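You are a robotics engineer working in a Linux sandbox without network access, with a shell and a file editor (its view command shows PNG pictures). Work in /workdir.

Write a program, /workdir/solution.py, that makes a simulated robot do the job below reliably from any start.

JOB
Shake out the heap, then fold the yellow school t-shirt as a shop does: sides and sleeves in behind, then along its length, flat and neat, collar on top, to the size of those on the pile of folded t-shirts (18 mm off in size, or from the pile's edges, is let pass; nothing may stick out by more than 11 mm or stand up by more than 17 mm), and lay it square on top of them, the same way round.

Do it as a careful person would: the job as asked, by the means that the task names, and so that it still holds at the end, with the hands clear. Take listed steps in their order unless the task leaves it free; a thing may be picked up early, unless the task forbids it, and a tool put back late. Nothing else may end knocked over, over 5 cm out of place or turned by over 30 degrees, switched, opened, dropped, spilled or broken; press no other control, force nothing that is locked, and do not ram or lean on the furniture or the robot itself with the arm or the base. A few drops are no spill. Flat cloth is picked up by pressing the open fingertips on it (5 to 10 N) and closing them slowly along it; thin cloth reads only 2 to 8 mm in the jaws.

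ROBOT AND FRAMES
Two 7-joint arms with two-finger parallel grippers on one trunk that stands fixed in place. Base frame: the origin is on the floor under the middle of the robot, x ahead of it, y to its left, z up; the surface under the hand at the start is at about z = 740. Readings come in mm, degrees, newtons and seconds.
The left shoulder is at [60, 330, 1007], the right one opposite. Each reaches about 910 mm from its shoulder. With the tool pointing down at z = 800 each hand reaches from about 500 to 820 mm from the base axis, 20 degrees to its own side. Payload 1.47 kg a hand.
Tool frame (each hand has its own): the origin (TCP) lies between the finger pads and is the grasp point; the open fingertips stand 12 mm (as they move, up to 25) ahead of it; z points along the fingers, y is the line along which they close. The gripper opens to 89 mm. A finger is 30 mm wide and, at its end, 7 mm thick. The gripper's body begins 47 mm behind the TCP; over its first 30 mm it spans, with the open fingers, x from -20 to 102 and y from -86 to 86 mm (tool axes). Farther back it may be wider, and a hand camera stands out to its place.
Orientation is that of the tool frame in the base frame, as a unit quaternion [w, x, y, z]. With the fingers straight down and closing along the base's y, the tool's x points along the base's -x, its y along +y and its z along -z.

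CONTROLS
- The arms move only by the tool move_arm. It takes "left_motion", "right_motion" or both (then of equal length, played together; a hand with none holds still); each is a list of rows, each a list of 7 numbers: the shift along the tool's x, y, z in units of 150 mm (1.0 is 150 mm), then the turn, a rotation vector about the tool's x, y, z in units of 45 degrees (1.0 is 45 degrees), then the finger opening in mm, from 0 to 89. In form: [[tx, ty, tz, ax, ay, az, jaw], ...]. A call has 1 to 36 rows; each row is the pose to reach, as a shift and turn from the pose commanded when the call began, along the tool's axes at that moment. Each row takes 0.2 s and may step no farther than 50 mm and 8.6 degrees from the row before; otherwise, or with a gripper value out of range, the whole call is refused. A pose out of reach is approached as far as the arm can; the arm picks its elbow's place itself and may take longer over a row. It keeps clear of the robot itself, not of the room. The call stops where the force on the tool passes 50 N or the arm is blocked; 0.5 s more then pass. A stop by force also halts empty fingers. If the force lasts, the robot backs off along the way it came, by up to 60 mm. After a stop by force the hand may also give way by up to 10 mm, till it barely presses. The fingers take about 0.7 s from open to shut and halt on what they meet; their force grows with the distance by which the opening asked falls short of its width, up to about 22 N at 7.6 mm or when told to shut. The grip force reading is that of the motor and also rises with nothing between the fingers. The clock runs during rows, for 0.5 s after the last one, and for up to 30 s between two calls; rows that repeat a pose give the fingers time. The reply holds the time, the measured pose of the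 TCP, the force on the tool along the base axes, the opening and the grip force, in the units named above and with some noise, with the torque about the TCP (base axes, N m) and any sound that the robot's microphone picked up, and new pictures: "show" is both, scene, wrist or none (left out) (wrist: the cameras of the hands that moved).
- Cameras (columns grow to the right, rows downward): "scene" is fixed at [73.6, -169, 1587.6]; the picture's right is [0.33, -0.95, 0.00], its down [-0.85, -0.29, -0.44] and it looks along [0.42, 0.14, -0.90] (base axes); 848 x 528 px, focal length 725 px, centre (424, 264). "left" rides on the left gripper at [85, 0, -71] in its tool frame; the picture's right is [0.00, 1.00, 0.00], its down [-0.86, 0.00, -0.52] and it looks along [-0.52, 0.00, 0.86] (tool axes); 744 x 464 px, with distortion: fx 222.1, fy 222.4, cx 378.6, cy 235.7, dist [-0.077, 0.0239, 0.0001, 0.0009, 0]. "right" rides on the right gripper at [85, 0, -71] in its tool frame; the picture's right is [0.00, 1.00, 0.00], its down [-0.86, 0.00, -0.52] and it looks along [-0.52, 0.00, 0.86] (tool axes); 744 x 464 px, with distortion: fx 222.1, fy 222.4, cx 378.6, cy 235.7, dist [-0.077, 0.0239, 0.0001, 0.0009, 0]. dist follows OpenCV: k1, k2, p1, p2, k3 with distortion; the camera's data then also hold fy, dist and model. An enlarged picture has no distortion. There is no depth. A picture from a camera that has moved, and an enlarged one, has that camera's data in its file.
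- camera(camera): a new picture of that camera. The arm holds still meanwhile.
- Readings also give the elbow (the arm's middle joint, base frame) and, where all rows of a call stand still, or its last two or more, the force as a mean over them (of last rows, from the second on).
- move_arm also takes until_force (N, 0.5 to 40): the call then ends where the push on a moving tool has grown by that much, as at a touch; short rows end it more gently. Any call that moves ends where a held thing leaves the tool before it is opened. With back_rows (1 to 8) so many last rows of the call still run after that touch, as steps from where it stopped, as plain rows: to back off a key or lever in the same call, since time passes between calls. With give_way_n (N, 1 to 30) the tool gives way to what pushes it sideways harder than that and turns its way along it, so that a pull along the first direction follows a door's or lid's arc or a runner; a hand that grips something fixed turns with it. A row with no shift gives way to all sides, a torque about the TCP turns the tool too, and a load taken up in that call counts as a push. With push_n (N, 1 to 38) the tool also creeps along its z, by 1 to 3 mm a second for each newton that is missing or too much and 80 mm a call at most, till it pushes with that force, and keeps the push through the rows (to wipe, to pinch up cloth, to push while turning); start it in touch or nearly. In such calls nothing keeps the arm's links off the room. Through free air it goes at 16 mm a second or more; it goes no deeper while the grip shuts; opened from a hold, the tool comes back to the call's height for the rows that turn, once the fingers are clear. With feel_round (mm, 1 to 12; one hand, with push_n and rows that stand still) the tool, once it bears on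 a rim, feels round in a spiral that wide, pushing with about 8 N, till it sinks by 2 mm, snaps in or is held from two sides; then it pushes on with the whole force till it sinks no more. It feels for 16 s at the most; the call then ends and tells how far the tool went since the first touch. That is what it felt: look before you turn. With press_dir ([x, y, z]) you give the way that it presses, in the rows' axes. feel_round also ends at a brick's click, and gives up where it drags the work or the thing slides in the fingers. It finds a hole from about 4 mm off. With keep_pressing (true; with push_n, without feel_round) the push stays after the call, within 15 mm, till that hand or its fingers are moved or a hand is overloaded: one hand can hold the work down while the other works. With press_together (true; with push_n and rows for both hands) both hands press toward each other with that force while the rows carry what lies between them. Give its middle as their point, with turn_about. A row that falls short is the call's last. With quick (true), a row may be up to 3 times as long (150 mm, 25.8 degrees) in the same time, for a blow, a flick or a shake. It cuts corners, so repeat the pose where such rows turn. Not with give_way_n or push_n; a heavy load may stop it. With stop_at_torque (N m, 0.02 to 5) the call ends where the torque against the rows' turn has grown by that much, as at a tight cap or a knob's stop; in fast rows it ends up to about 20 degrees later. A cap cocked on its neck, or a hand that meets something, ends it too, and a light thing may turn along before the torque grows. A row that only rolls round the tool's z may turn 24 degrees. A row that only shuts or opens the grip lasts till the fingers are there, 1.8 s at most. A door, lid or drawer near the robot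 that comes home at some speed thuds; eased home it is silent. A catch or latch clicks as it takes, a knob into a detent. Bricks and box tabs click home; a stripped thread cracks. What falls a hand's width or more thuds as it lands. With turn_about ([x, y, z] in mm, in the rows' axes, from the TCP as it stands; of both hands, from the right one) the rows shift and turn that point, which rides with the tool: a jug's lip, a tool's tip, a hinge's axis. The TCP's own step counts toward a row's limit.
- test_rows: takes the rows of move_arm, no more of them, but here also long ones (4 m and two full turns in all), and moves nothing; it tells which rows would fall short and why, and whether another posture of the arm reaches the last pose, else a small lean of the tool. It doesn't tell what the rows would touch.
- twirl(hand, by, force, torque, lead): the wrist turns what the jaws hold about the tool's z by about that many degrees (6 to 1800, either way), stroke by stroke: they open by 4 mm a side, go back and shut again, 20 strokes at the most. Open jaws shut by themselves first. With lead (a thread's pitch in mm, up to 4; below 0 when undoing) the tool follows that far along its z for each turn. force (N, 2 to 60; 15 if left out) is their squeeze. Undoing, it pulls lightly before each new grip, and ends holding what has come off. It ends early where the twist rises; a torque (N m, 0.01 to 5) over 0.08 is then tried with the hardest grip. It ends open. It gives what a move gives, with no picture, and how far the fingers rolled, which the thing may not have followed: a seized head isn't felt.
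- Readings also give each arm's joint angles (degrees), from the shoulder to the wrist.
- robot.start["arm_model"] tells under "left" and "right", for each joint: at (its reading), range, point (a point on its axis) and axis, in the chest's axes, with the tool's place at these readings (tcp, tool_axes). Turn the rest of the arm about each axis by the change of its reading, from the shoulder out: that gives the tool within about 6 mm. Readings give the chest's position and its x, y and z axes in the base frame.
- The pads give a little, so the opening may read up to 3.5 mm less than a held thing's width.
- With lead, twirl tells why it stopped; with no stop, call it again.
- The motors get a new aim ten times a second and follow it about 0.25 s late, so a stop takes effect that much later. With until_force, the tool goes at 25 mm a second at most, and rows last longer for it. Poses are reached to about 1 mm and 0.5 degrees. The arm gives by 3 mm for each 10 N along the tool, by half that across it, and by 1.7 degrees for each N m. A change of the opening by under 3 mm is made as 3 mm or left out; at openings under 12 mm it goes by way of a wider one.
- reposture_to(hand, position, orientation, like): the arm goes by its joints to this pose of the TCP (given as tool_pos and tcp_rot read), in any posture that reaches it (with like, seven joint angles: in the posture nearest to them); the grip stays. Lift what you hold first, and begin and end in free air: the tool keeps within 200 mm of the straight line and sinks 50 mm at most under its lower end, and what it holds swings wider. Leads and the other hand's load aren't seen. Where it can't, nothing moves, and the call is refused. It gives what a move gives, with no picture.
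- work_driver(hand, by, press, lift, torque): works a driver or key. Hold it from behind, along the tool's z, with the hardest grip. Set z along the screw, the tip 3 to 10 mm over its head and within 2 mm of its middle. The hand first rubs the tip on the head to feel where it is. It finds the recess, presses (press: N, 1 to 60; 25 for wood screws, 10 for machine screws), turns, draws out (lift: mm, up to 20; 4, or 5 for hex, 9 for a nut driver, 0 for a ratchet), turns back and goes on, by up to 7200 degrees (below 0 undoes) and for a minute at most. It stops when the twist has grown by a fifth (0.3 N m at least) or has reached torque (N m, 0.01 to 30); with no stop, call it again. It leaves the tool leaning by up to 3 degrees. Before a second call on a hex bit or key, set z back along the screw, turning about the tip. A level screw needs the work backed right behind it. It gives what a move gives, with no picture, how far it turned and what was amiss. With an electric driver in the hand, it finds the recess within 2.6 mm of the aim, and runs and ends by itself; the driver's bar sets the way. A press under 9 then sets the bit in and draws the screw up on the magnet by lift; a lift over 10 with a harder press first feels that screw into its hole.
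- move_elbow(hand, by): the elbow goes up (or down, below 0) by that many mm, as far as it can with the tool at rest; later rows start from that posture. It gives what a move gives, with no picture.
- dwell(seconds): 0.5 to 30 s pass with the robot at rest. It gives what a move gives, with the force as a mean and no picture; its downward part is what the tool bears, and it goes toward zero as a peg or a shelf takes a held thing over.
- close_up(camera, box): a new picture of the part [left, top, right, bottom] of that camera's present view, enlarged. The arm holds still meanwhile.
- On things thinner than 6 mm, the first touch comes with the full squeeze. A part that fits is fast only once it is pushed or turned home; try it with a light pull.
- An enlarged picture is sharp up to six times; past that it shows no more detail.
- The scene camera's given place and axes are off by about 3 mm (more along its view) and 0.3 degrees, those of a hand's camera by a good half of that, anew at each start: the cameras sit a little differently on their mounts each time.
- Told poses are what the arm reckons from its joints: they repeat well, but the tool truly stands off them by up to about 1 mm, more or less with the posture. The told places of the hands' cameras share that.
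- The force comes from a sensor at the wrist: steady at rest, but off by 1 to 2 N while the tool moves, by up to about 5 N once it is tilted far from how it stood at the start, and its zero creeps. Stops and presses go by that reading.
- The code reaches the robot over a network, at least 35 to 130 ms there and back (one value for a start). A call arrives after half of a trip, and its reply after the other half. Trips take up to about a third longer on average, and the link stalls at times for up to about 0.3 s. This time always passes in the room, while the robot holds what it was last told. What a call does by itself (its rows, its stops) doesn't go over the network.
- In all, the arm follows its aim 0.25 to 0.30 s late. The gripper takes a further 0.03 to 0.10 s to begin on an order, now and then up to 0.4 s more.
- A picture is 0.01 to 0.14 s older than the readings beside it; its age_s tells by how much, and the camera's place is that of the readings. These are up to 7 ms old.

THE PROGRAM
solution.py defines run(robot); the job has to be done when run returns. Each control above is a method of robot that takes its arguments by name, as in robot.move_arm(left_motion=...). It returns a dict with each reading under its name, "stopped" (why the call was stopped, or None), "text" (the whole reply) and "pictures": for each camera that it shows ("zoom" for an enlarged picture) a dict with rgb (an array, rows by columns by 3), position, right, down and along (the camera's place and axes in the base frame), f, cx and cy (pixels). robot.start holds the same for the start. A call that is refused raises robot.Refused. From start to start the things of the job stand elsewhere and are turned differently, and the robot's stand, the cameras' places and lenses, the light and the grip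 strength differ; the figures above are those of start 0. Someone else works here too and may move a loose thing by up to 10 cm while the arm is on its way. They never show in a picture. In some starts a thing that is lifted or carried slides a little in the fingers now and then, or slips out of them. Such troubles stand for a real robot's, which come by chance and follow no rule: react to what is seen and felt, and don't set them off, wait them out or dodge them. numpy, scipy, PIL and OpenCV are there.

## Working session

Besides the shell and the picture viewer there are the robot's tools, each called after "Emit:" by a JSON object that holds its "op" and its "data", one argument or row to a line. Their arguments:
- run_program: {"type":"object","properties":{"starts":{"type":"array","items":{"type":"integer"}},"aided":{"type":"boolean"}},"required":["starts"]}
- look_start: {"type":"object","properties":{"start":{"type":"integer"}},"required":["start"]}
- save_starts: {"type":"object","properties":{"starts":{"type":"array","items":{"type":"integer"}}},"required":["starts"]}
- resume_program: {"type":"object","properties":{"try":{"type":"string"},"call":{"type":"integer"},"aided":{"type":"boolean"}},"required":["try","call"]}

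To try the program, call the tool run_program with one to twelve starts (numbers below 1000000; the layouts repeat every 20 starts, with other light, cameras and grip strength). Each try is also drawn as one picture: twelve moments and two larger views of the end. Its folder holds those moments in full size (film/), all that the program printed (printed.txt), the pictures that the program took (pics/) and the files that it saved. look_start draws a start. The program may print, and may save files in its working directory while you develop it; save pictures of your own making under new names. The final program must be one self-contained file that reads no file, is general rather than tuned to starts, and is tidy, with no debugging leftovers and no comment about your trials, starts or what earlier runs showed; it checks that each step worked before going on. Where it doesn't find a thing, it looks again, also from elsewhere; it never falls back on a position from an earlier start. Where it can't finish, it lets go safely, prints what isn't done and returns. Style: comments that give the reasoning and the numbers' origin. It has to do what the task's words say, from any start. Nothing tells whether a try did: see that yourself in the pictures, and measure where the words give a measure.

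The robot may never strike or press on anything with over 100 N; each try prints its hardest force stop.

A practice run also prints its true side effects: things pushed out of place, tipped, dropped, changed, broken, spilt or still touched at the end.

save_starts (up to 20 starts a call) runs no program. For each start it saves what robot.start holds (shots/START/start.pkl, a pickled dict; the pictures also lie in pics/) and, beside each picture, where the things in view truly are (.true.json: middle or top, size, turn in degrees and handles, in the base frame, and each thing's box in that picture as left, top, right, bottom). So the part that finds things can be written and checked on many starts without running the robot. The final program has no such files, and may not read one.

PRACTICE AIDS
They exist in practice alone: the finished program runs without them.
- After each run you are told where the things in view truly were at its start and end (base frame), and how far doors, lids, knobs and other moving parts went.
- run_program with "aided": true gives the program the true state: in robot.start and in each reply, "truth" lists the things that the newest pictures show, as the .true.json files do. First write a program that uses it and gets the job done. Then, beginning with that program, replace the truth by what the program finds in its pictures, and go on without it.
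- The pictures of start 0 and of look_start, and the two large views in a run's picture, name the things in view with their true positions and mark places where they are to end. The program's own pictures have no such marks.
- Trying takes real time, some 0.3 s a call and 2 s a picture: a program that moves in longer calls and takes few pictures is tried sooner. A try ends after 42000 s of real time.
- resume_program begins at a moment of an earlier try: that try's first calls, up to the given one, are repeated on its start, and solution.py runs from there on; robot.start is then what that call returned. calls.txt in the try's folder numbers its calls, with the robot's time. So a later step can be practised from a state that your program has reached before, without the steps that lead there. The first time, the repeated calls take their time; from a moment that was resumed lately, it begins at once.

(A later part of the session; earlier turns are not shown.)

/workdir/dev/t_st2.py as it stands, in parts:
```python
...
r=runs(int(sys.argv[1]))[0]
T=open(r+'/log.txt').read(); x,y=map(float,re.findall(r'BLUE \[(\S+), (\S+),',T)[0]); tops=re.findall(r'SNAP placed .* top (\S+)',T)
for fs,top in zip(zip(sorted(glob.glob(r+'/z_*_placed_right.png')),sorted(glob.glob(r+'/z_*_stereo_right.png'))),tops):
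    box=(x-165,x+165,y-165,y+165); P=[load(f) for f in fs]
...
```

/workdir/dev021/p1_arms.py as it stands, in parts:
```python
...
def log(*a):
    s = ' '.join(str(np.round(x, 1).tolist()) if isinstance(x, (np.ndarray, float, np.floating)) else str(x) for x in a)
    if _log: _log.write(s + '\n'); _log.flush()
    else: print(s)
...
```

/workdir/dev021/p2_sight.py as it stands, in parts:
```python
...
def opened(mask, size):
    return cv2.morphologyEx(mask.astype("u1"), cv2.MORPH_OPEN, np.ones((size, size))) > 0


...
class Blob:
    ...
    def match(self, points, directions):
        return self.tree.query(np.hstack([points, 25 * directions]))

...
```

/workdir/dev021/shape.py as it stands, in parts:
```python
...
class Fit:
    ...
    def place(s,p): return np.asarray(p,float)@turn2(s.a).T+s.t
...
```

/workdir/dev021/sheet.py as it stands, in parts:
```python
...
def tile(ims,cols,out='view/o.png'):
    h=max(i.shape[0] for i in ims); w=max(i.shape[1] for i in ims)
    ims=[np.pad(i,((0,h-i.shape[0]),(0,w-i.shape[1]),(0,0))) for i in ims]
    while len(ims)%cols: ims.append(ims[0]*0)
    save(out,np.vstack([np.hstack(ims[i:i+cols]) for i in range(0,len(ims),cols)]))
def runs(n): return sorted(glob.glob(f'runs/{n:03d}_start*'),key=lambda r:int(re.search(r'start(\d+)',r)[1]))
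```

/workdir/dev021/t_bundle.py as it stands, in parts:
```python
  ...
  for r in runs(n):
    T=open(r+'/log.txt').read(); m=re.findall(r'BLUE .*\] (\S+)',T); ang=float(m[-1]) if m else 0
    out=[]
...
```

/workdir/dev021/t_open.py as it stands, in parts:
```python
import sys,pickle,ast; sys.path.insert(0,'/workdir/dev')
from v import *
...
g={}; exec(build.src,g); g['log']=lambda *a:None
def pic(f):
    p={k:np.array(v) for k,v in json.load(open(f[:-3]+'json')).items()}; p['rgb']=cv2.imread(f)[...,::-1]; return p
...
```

View /workdir/view/o.png

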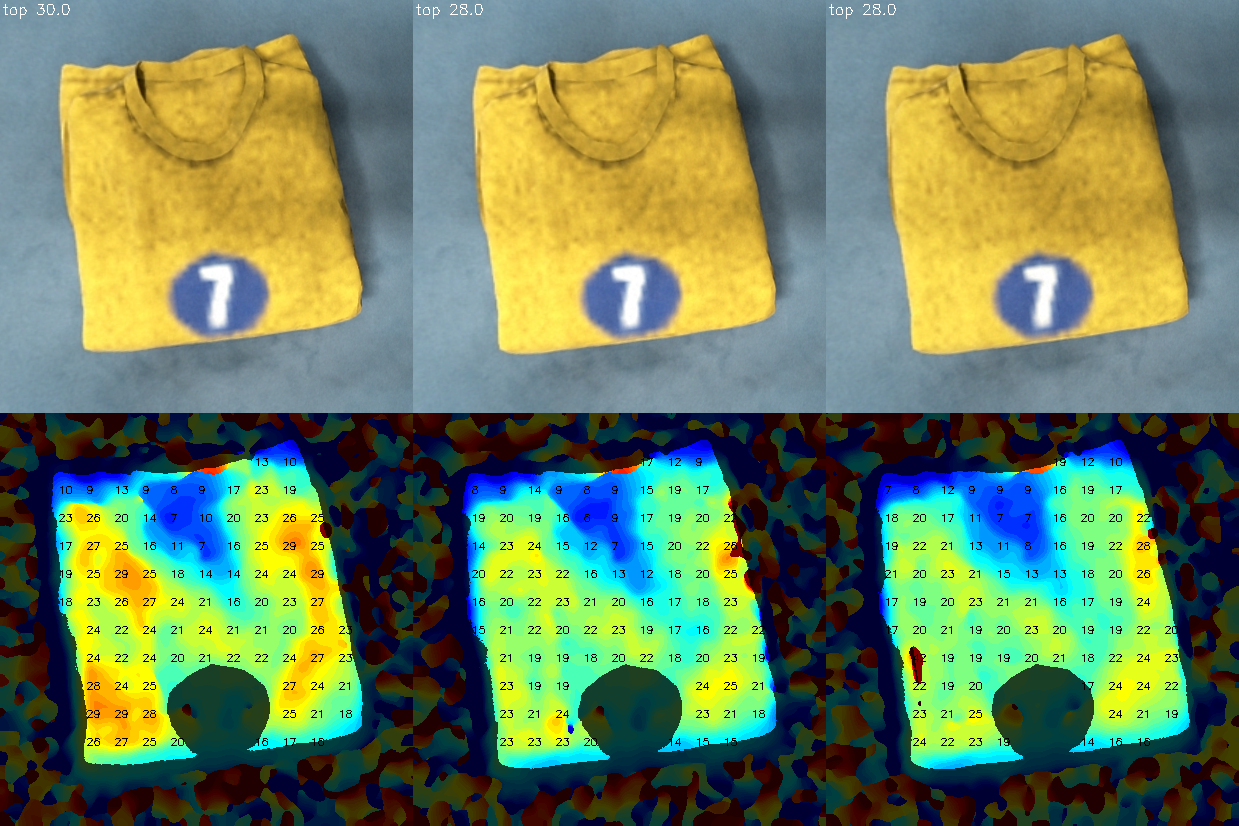

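```bash
cd /workdir; python - <<'E'
import glob,re
for r in sorted(glob.glob('runs/017_*')+glob.glob('runs/021_*')):
    L=open(r+'/log.txt').read().split('\n'); out=[]; 
    for i,l in enumerate(L):
        if l.startswith('FIT'):
            m=re.match(r"FIT \{'top': \((\S+), (\S+)\), 'body': \((\S+), (\S+)\)\} (None|\(.*?\)) (.*)",l); h=eval(m[6])
            s=(h[-1][0].upper() if h else '')+f"({float(m[1])*10:.0f},{float(m[3])*10:.0f}"
            if i+1<len(L) and L[i+1].startswith('FLAT'):
                f=L[i+1].split(); s+=f" L{float(f[2]):.0f} w{min(-float(f[4]),float(f[5])):.0f}"
                if L[i+2].startswith('FACE') and float(L[i+2].split()[2])>600: s+=' up'
            out.append(s+')')
        if l.startswith('GOAL'): break
    print(r[-2:],' '.join(out[1:]))
E
python dev/v.py 21 87 'relook|fetch' 4 3; grep -A40 "^SNAP relook" runs/021_start87/log.txt | grep -vE "^SNAP" | cut -c1-150 | head -36
```

```text
72 S(3,6) H(8,8) H(10,10 L485 w207 up) H(10,10 L488 w256)
73 S(6,4) S(0,1) S(8,3) T(6,2) S(0,6) H(10,10 L490 w264)
74 S(4,3) H(10,4) T(4,8) H(8,10 L486 w226)
75 S(4,3) H(4,2) S(0,0) H(8,7) T(2,9) H(10,6) H(9,9 L476 w220)
76 S(0,6) H(10,10 L482 w249)
77 S(6,3) S(3,6) H(10,10 L486 w232 up) H(10,10 L485 w213)
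78 S(4,2) H(6,9) H(10,10 L487 w202)
79 S(1,6) H(6,8) H(10,10 L481 w226 up) H(7,10) H(10,10 L486 w222 up) H(10,10 L486 w207)
80 S(4,2) H(8,4) T(10,10 L485 w233)
81 S(3,6) H(10,10 L486 w258)
82 S(10,4) T(10,10 L471 w260) H(10,10 L485 w252 up) H(8,10 L489 w205)
83 S(4,2) H(8,2) T(3,7) H(10,10 L487 w245)
84 S(4,6) H(4,2) S(9,4) T(7,10) H(8,10 L484 w227)
85 S(3,6) H(5,9) H(10,10 L493 w205 up) H(8,10 L494 w244)
86 S(4,2) H(5,3) S(7,2) S(10,4) T(10,10 L481 w248)
87 S(0,6) H(10,10 L490 w255)
88 S(7,4) S(10,4) T(10,10 L467 w250) H(6,8) H(9,10 L482 w226 up) H(5,5) H(10,10 L486 w214 up)
89 S(0,6) H(5,10) H(10,10 L483 w215 up) H(8,6) H(10,10 L484 w219 up) H(8,10 L484 w209)
90 S(3,6) H(3,5) H(10,10 L486 w209 up) H(8,10 L485 w233)
91 S(0,5) H(5,8) H(10,10 L484 w231 up) H(5,9) H(10,10 L481 w202 up) H(7,10 L482 w222)
92 S(3,4) H(6,9) S(1,1) S(0,6) H(8,10 L494 w232)
93 S(4,2) H(6,5) S(8,4) T(5,6) H(6,10) H(10,10 L486 w199)
94 S(3,3) H(8,4) H(8,10 L485 w242)
95 S(4,6) H(7,3) S(3,0) H(6,9) H(8,10 L483 w189) H(7,10 L490 w177) H(10,10 L485 w201 up)
  #78 rows 2 t 160.4 dt 2.1 real 9 gap 528 
      left [480.0, 450.0, 1120.0, 270.0, 0.0, -12.0, 89.0] off [0.6, -0.2, -0.2] open 88.8 F [0.6, 0.0, 0.3]
      right [450.0, -440.0, 1100.0, -270.0, 0.0, 0.0, 89.0] off [0.6, 0.8, 0.2] open 88.3 F [0.5, 0.1, 0.1]
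  #80 rows 1 t 161.6 dt 1.2 real 5 gap 528 
      left [480.0, 450.0, 1120.0, 270.0, 0.0, -12.0, 89.0] off [0.4, 0.6, -0.1] open 88.8 F [0.6, 0.1, -0.1]
      right [527.9, -458.4, 1100.0, -270.0, 0.0, 0.0, 89.0] off [1.2, 2.0, 0.1] open 88.3 F [0.6, 0.6, -0.3]
  #82 rows 4 t 163.2 dt 1.6 real 7 gap 528 
      right [518.0, -472.0, 836.8, -270.0, 0.0, 0.0, 56.0] off [0.0, -0.4, -0.1] open 55.9 F [0.2, 0.0, 0.0]
  #83 rows 19 t 165.6 dt 2.4 real 112 gap 528 stopped in row 9 (right hand): the force on the tool changed by as much as was asked; the commanded pose
      right [518.0, -472.0, 761.8, -270.0, 0.0, 0.0, 56.0] off [1.5, 0.7, 50.6] open 55.9 F [-0.4, 0.1, 2.9]
FELT 48.3
  #84 rows 2 t 166.8 dt 1.2 real 47 gap 528 
      right [518.0, -472.0, 1011.4, -270.0, 0.0, 0.0, 56.0] off [-1.3, 0.1, -0.9] open 55.9 F [0.5, 0.2, 0.2]
  #85 reposture t 169.7
PINCH fetch [('right', [518.0, -472.0], -270, [0.0, 0.0])]
  #86 rows 3 t 170.9 dt 1.2 real 20 gap 528 
      right [518.0, -472.0, 818.4, -270.0, 0.0, 0.0, 56.0] off [-0.5, 0.0, -0.7] open 55.9 F [0.1, -0.1, -0.6]
PRESS fetch [-0.6]
  #87 rows 7 t 172.9 dt 2.0 real 178 gap 528 
      right [518.0, -472.0, 820.9, -270.0, 0.0, 0.0, 0.0] off [0.1, 0.1, 0.1] open 6.7 F [0.2, 0.0, 0.5]
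HELD fetch [6.7]
  #88 rows 4 t 174.5 dt 1.6 real 100 gap 528 
      right [518.0, -472.0, 1200.0, -270.0, 0.0, 0.0, 0.0] off [-0.5, 0.1, 0.4] open 6.7 F [0.1, 0.3, -0.5]
  #89 rows 15 t 178.2 dt 3.7 real 178 gap 317 
      left [480.0, 440.0, 1120.0, 270.0, 0.0, -12.0, 89.0] off [0.0, -0.4, -0.2] open 88.8 F [0.8, 0.2, 0.0]
      right [480.0, 40.0, 830.0, -270.0, 0.0, 0.0, 0.0] off [0.3, -0.7, 0.9] open 6.7 F [0.4, -0.2, -0.1]
  #90 rows 5 t 180.2 dt 2.0 real 63 gap 312 
      left [480.0, 440.0, 1120.0, 270.0, 0.0, -12.0, 50.0] off [0.3, -0.2, -0.4] open 49.7 F [0.8, 0.1, 0.1]
      right [480.0, 40.0, 950.0, -270.0, 0.0, 0.0, 50.0] off [0.4, -0.1, 0.1] open 49.7 F [0.8, 0.2, -0.2]
  #91 rows 3 t 181.4 dt 1.2 real 16 gap 374 
      left [480.0, 310.0, 1120.0, 270.0, 0.0, -12.0, 89.0] off [-0.2, -0.4, -0.6] open 88.8 F [0.6, 0.4, 0.1]
      right [480.0, -230.0, 1120.0, -270.0, 0.0, 12.0, 89.0] off [-1.0, 1.5, -0.4] open 88.8 F [0.0, 1.3, -0.9]
FACE badge 2788.0 neck 0.0
```

```bash
cd /workdir; ls runs/021_start84/film; cat > dev/t_relief.py <<'E'
import sys; sys.path.insert(0,'/workdir/dev')
from t_open import *
import glob,re,time
sample=g['sample']
def relief(pictures,bundle,floor,inset=8,win=4.,thr=.5):
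    half=(bundle.size/2-inset).astype(int)
    places=bundle.place(np.moveaxis(np.indices(2*half),0,-1)-half)
    blur=lambda a,s:cv2.GaussianBlur(a,(0,0),s)
    greys=[np.log(p['rgb'].sum(2)+20.) for p in pictures]
    def grain(p,grey,z):
        v=sample(p,grey,z,places); fine=blur(v,1.3)-blur(v,5)
        return fine/np.sqrt(blur(fine**2,win)+1e-6)
    heights=np.arange(0,60.,1)
    match=np.array([blur(grain(pictures[0],greys[0],floor+h)*grain(pictures[1],greys[1],floor+h),win+2) for h in heights])
    H=heights[match.argmax(0)]; ok=g['opened'](match.max(0)>thr,5)
    return H,ok,match.max(0)
ims=[]
for n in map(int,sys.argv[1:]):
  for r in runs(n):
    T=open(r+'/log.txt').read(); m=re.findall(r'BLUE .*\] (\S+)',T); tops=re.findall(r'SNAP placed .* top (\S+)',T)
    for fs,top in zip(zip(sorted(glob.glob(r+'/z_*_placed_right.png')),sorted(glob.glob(r+'/z_*_stereo_right.png'))),tops):
        P=[pic(f) for f in fs]; sh=g['Shirt'](P[:1],792); b=g['Box'](sh,float(m[-1])); t0=time.time()
        H,ok,S=relief(P,b,781); med=np.median(H[ok]); He=cv2.erode(np.where(ok,H,0).astype('f4'),np.ones((5,5)))
        print(r[5:],'true',float(top)-781,'med',med,'max',He.max(),'diff',He.max()-med,'ok',round(ok.mean(),2),'score',round(float(np.median(S)),2),round(time.time()-t0,2))
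        im=cv2.applyColorMap(np.clip((H-med+20)/40*255,0,255).astype('u1'),cv2.COLORMAP_JET)[...,::-1].copy(); im[~ok]//=5; im=np.ascontiguousarray(im[::-1,::-1]); cv2.putText(im,r[-2:]+' %d'%(float(top)-781),(2,14),0,.5,(255,255,255)); ims.append(im)
tile(ims,7)
E
python dev/t_relief.py 17 21 22
```

```text
00_0s.png
01_11s.png
02_34s.png
03_52s.png
04_65s.png
05_85s.png
06_101s.png
07_125s.png
08_145s.png
09_162s.png
10_195s.png
11_221s.png
017_start72 true 42.0 med 22.0 max 52.0 diff 30.0 ok 0.95 score 0.76 0.74
017_start73 true 31.0 med 17.0 max 40.0 diff 23.0 ok 0.92 score 0.75 0.7
017_start74 true 34.0 med 25.0 max 51.0 diff 26.0 ok 0.98 score 0.77 0.71
017_start75 true 36.0 med 20.0 max 52.0 diff 32.0 ok 0.96 score 0.79 0.7
017_start76 true 44.0 med 25.0 max 57.0 diff 32.0 ok 0.95 score 0.77 0.69
017_start77 true 40.0 med 24.0 max 59.0 diff 35.0 ok 0.98 score 0.76 0.75
017_start78 true 41.0 med 18.0 max 56.0 diff 38.0 ok 0.98 score 0.77 0.62
017_start79 true 44.0 med 24.0 max 51.0 diff 27.0 ok 0.99 score 0.77 0.6
017_start80 true 35.0 med 24.0 max 57.0 diff 33.0 ok 0.99 score 0.78 0.78
017_start81 true 37.0 med 24.0 max 59.0 diff 35.0 ok 0.93 score 0.68 0.64
017_start82 true 38.0 med 19.0 max 56.0 diff 37.0 ok 0.97 score 0.78 0.72
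017_start83 true 45.0 med 25.0 max 59.0 diff 34.0 ok 0.96 score 0.76 0.69
021_start84 true 37.0 med 13.0 max 59.0 diff 46.0 ok 0.71 score 0.59 0.59
021_start85 true 35.0 med 24.0 max 59.0 diff 35.0 ok 0.98 score 0.8 0.75
021_start86 true 32.0 med 16.0 max 59.0 diff 43.0 ok 0.98 score 0.78 0.6
021_start87 true 33.0 med 24.0 max 51.0 diff 27.0 ok 0.99 score 0.79 0.58
021_start89 true 32.0 med 20.0 max 37.0 diff 17.0 ok 0.99 score 0.78 0.77
021_start90 true 29.0 med 18.0 max 52.0 diff 34.0 ok 0.95 score 0.73 0.81
021_start91 true 33.0 med 17.0 max 59.0 diff 42.0 ok 0.92 score 0.68 0.66
021_start92 true 35.0 med 16.0 max 59.0 diff 43.0 ok 0.52 score 0.51 0.75
021_start93 true 34.0 med 22.0 max 59.0 diff 37.0 ok 0.95 score 0.74 0.33
021_start94 true 30.0 med 21.0 max 59.0 diff 38.0 ok 0.98 score 0.75 0.31
022_start72 true 30.0 med 22.0 max 59.0 diff 37.0 ok 0.98 score 0.77 0.31
022_start72 true 28.0 med 20.0 max 59.0 diff 39.0 ok 0.98 score 0.76 0.34
022_start72 true 28.0 med 20.0 max 59.0 diff 39.0 ok 0.99 score 0.79 0.32
```

View /workdir/view/o.png

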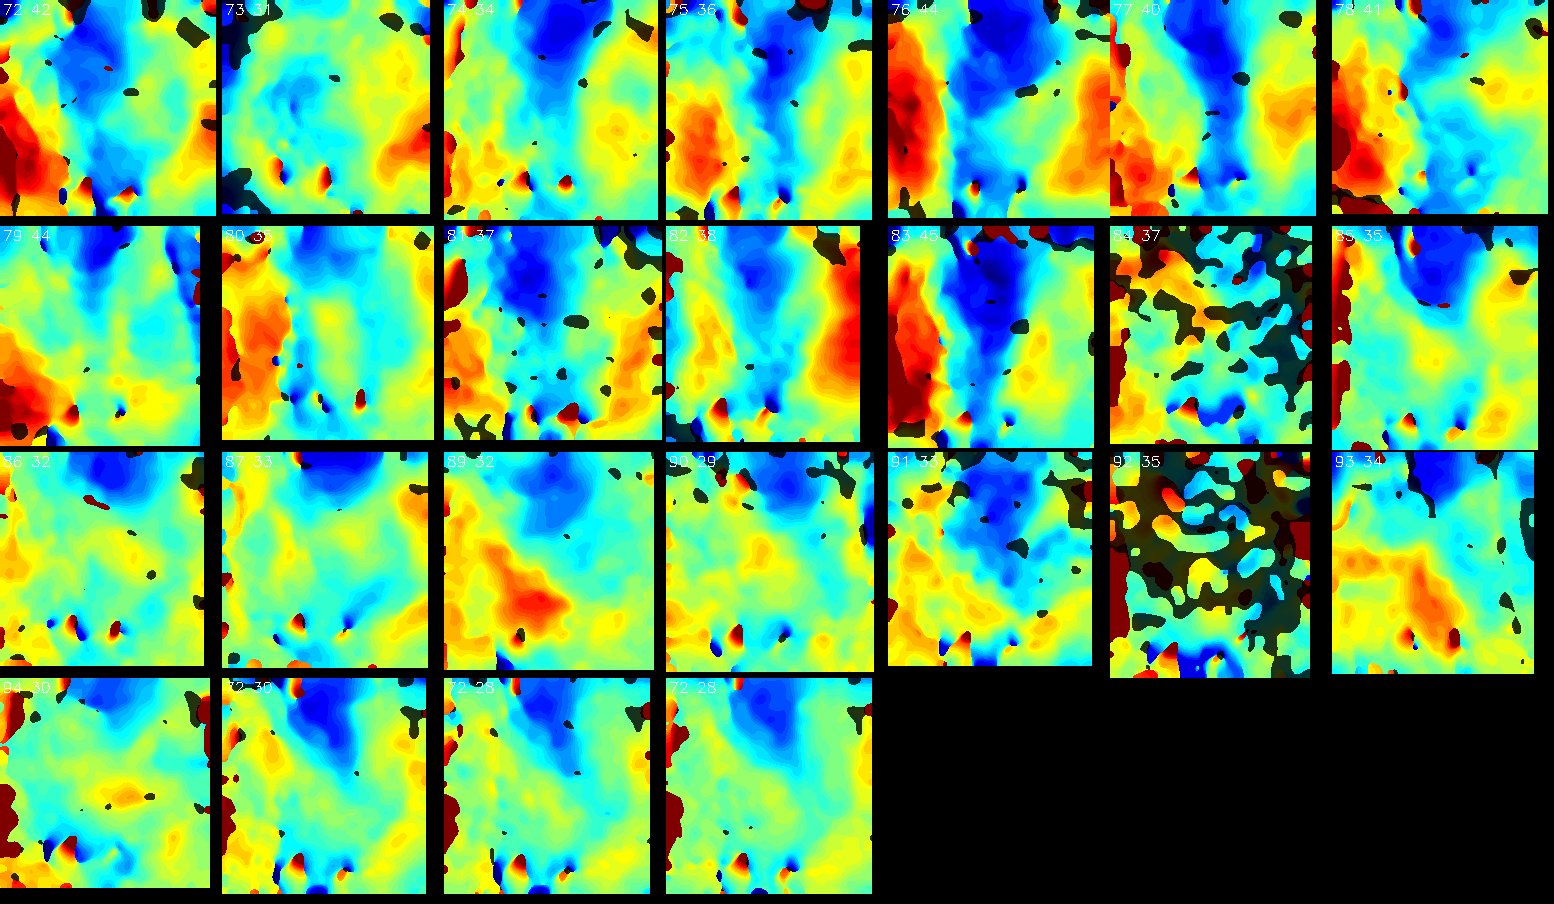

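```bash
cd /workdir; cat > dev/t_relief.py <<'E'
import sys; sys.path.insert(0,'/workdir/dev')
from t_open import *
import glob,re,time
sample=g['sample']; opened=g['opened']
def relief(pictures,bundle,floor,inset=6):
    half=(bundle.size/2-inset).astype(int)
    places=bundle.place(np.moveaxis(np.indices(2*half),0,-1)-half)
    blur=lambda a,s:cv2.GaussianBlur(a,(0,0),s)
    greys=[np.log(p['rgb'].sum(2)+20.) for p in pictures]
    def grain(p,grey,z):
        v=sample(p,grey,z,places); fine=blur(v,1.3)-blur(v,4)
        return fine/np.sqrt(blur(fine**2,3)+1e-6)
    heights=np.arange(0,60.,1)
    match=np.array([blur(grain(pictures[0],greys[0],floor+h)*grain(pictures[1],greys[1],floor+h),6) for h in heights])
    H=heights[match.argmax(0)]; best=match.max(0)
    rival=np.where(abs(heights[:,None,None]-H)>9,match,-1).max(0)
    ok=opened(best-rival>.25,7)
    return H,ok,best
ims=[]
for n in map(int,sys.argv[1:]):
  for r in runs(n):
    T=open(r+'/log.txt').read(); m=re.findall(r'BLUE .*\] (\S+)',T); tops=re.findall(r'SNAP placed .* top (\S+)',T)
    for fs,top in zip(zip(sorted(glob.glob(r+'/z_*_placed_right.png')),sorted(glob.glob(r+'/z_*_stereo_right.png'))),tops):
        P=[pic(f) for f in fs]; sh=g['Shirt'](P[:1],792); b=g['Box'](sh,float(m[-1])); t0=time.time()
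        H,ok,S=relief(P,b,781); med=np.median(H[ok]); He=cv2.erode(np.where(ok,H,0).astype('f4'),np.ones((5,5)))
        print(r[5:],'true',float(top)-781,'med',med,'max',He.max(),'diff',He.max()-med,'p99.5',np.percentile(H[ok],99.5)-med,'ok',round(ok.mean(),2))
        im=cv2.applyColorMap(np.clip((H-med+20)/40*255,0,255).astype('u1'),cv2.COLORMAP_JET)[...,::-1].copy(); im[~ok]//=5; im=np.ascontiguousarray(im[::-1,::-1]); cv2.putText(im,r[-2:]+' %d'%(float(top)-781),(2,14),0,.5,(255,255,255)); ims.append(im)
tile(ims,7)
E
python dev/t_relief.py 17 21 22
```

```text
017_start72 true 42.0 med 22.0 max 45.0 diff 23.0 p99.5 21.0 ok 0.68
017_start73 true 31.0 med 17.0 max 31.0 diff 14.0 p99.5 12.0 ok 0.7
017_start74 true 34.0 med 25.0 max 37.0 diff 12.0 p99.5 8.0 ok 0.73
017_start75 true 36.0 med 20.0 max 51.0 diff 31.0 p99.5 29.0 ok 0.65
017_start76 true 44.0 med 26.0 max 46.0 diff 20.0 p99.5 19.0 ok 0.76
017_start77 true 40.0 med 24.0 max 39.0 diff 15.0 p99.5 14.0 ok 0.69
017_start78 true 41.0 med 18.0 max 41.0 diff 23.0 p99.5 20.0 ok 0.69
017_start79 true 44.0 med 24.0 max 46.0 diff 22.0 p99.5 22.0 ok 0.71
017_start80 true 35.0 med 24.0 max 38.0 diff 14.0 p99.5 13.0 ok 0.71
017_start81 true 37.0 med 23.0 max 36.0 diff 13.0 p99.5 12.0 ok 0.55
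017_start82 true 38.0 med 19.0 max 35.0 diff 16.0 p99.5 15.0 ok 0.67
017_start83 true 45.0 med 25.0 max 46.0 diff 21.0 p99.5 21.0 ok 0.61
021_start84 true 37.0 med 13.0 max 46.0 diff 33.0 p99.5 30.0 ok 0.4
021_start85 true 35.0 med 23.0 max 46.0 diff 23.0 p99.5 10.0 ok 0.67
021_start86 true 32.0 med 16.0 max 25.0 diff 9.0 p99.5 8.0 ok 0.71
021_start87 true 33.0 med 24.0 max 33.0 diff 9.0 p99.5 9.0 ok 0.68
021_start89 true 32.0 med 20.0 max 34.0 diff 14.0 p99.5 14.0 ok 0.84
021_start90 true 29.0 med 19.0 max 26.0 diff 7.0 p99.5 7.0 ok 0.71
021_start91 true 33.0 med 16.0 max 26.0 diff 10.0 p99.5 10.0 ok 0.57
021_start92 true 35.0 med 16.0 max 59.0 diff 43.0 p99.5 42.0 ok 0.25
021_start93 true 34.0 med 21.0 max 33.0 diff 12.0 p99.5 12.0 ok 0.71
021_start94 true 30.0 med 21.0 max 32.0 diff 11.0 p99.5 11.0 ok 0.69
022_start72 true 30.0 med 22.0 max 40.0 diff 18.0 p99.5 7.0 ok 0.7
022_start72 true 28.0 med 20.0 max 40.0 diff 20.0 p99.5 5.0 ok 0.7
022_start72 true 28.0 med 20.0 max 39.0 diff 19.0 p99.5 5.0 ok 0.71
```

```bash
cd /workdir; cat > dev/t_relief2.py <<'E'
import sys; sys.argv=sys.argv[:1]; sys.path.insert(0,'/workdir/dev')
src=open('/workdir/dev/t_relief.py').read().split('ims=[]')[0]; exec(src)
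for n,s in ((17,75),(21,84),(21,92),(21,85),(21,91)):
    r=f'runs/{n:03d}_start{s}'; T=open(r+'/log.txt').read(); m=re.findall(r'BLUE .*\] (\S+)',T)
    fs=sorted(glob.glob(r+'/z_*_placed_right.png'))[0],sorted(glob.glob(r+'/z_*_stereo_right.png'))[0]
    P=[pic(f) for f in fs]; sh=g['Shirt'](P[:1],792); b=g['Box'](sh,float(m[-1])); out=[]
    for dy in (-3,-2,-1,0,1,2,3):
        Q=dict(P[1]); Q['position']=Q['position']+[0,dy,0]; H,ok,S=relief([P[0],Q],b,781); med=np.median(H[ok])
        out.append(f'{dy}: {np.median(S):.2f} {np.percentile(H[ok],99.5)-med:.0f}/{np.percentile(H[ok],99)-med:.0f}')
    print(s,[round(float(p.get('age_s',-1)),2) for p in P],*out,sep=' | ')
E
python dev/t_relief2.py
```

```text
75 | [0.05, 0.03] | -3: 0.47 38/38 | -2: 0.61 29/26 | -1: 0.73 29/17 | 0: 0.77 29/13 | 1: 0.71 31/13 | 2: 0.57 32/30 | 3: 0.42 34/34
84 | [0.09, 0.1] | -3: 0.71 14/14 | -2: 0.73 14/13 | -1: 0.67 16/14 | 0: 0.54 30/16 | 1: 0.41 33/31 | 2: 0.32 42/42 | 3: 0.28 37/37
92 | [0.04, 0.06] | -3: 0.76 9/8 | -2: 0.73 9/8 | -1: 0.61 10/9 | 0: 0.46 42/12 | 1: 0.35 42/42 | 2: 0.29 42/42 | 3: 0.25 39/39
85 | [0.04, 0.02] | -3: 0.39 36/36 | -2: 0.54 21/9 | -1: 0.68 12/10 | 0: 0.77 10/10 | 1: 0.75 9/8 | 2: 0.65 9/9 | 3: 0.50 9/8
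91 | [0.04, 0.04] | -3: 0.71 14/10 | -2: 0.77 10/9 | -1: 0.74 10/9 | 0: 0.64 10/10 | 1: 0.49 10/9 | 2: 0.37 39/39 | 3: 0.28 43/43
```

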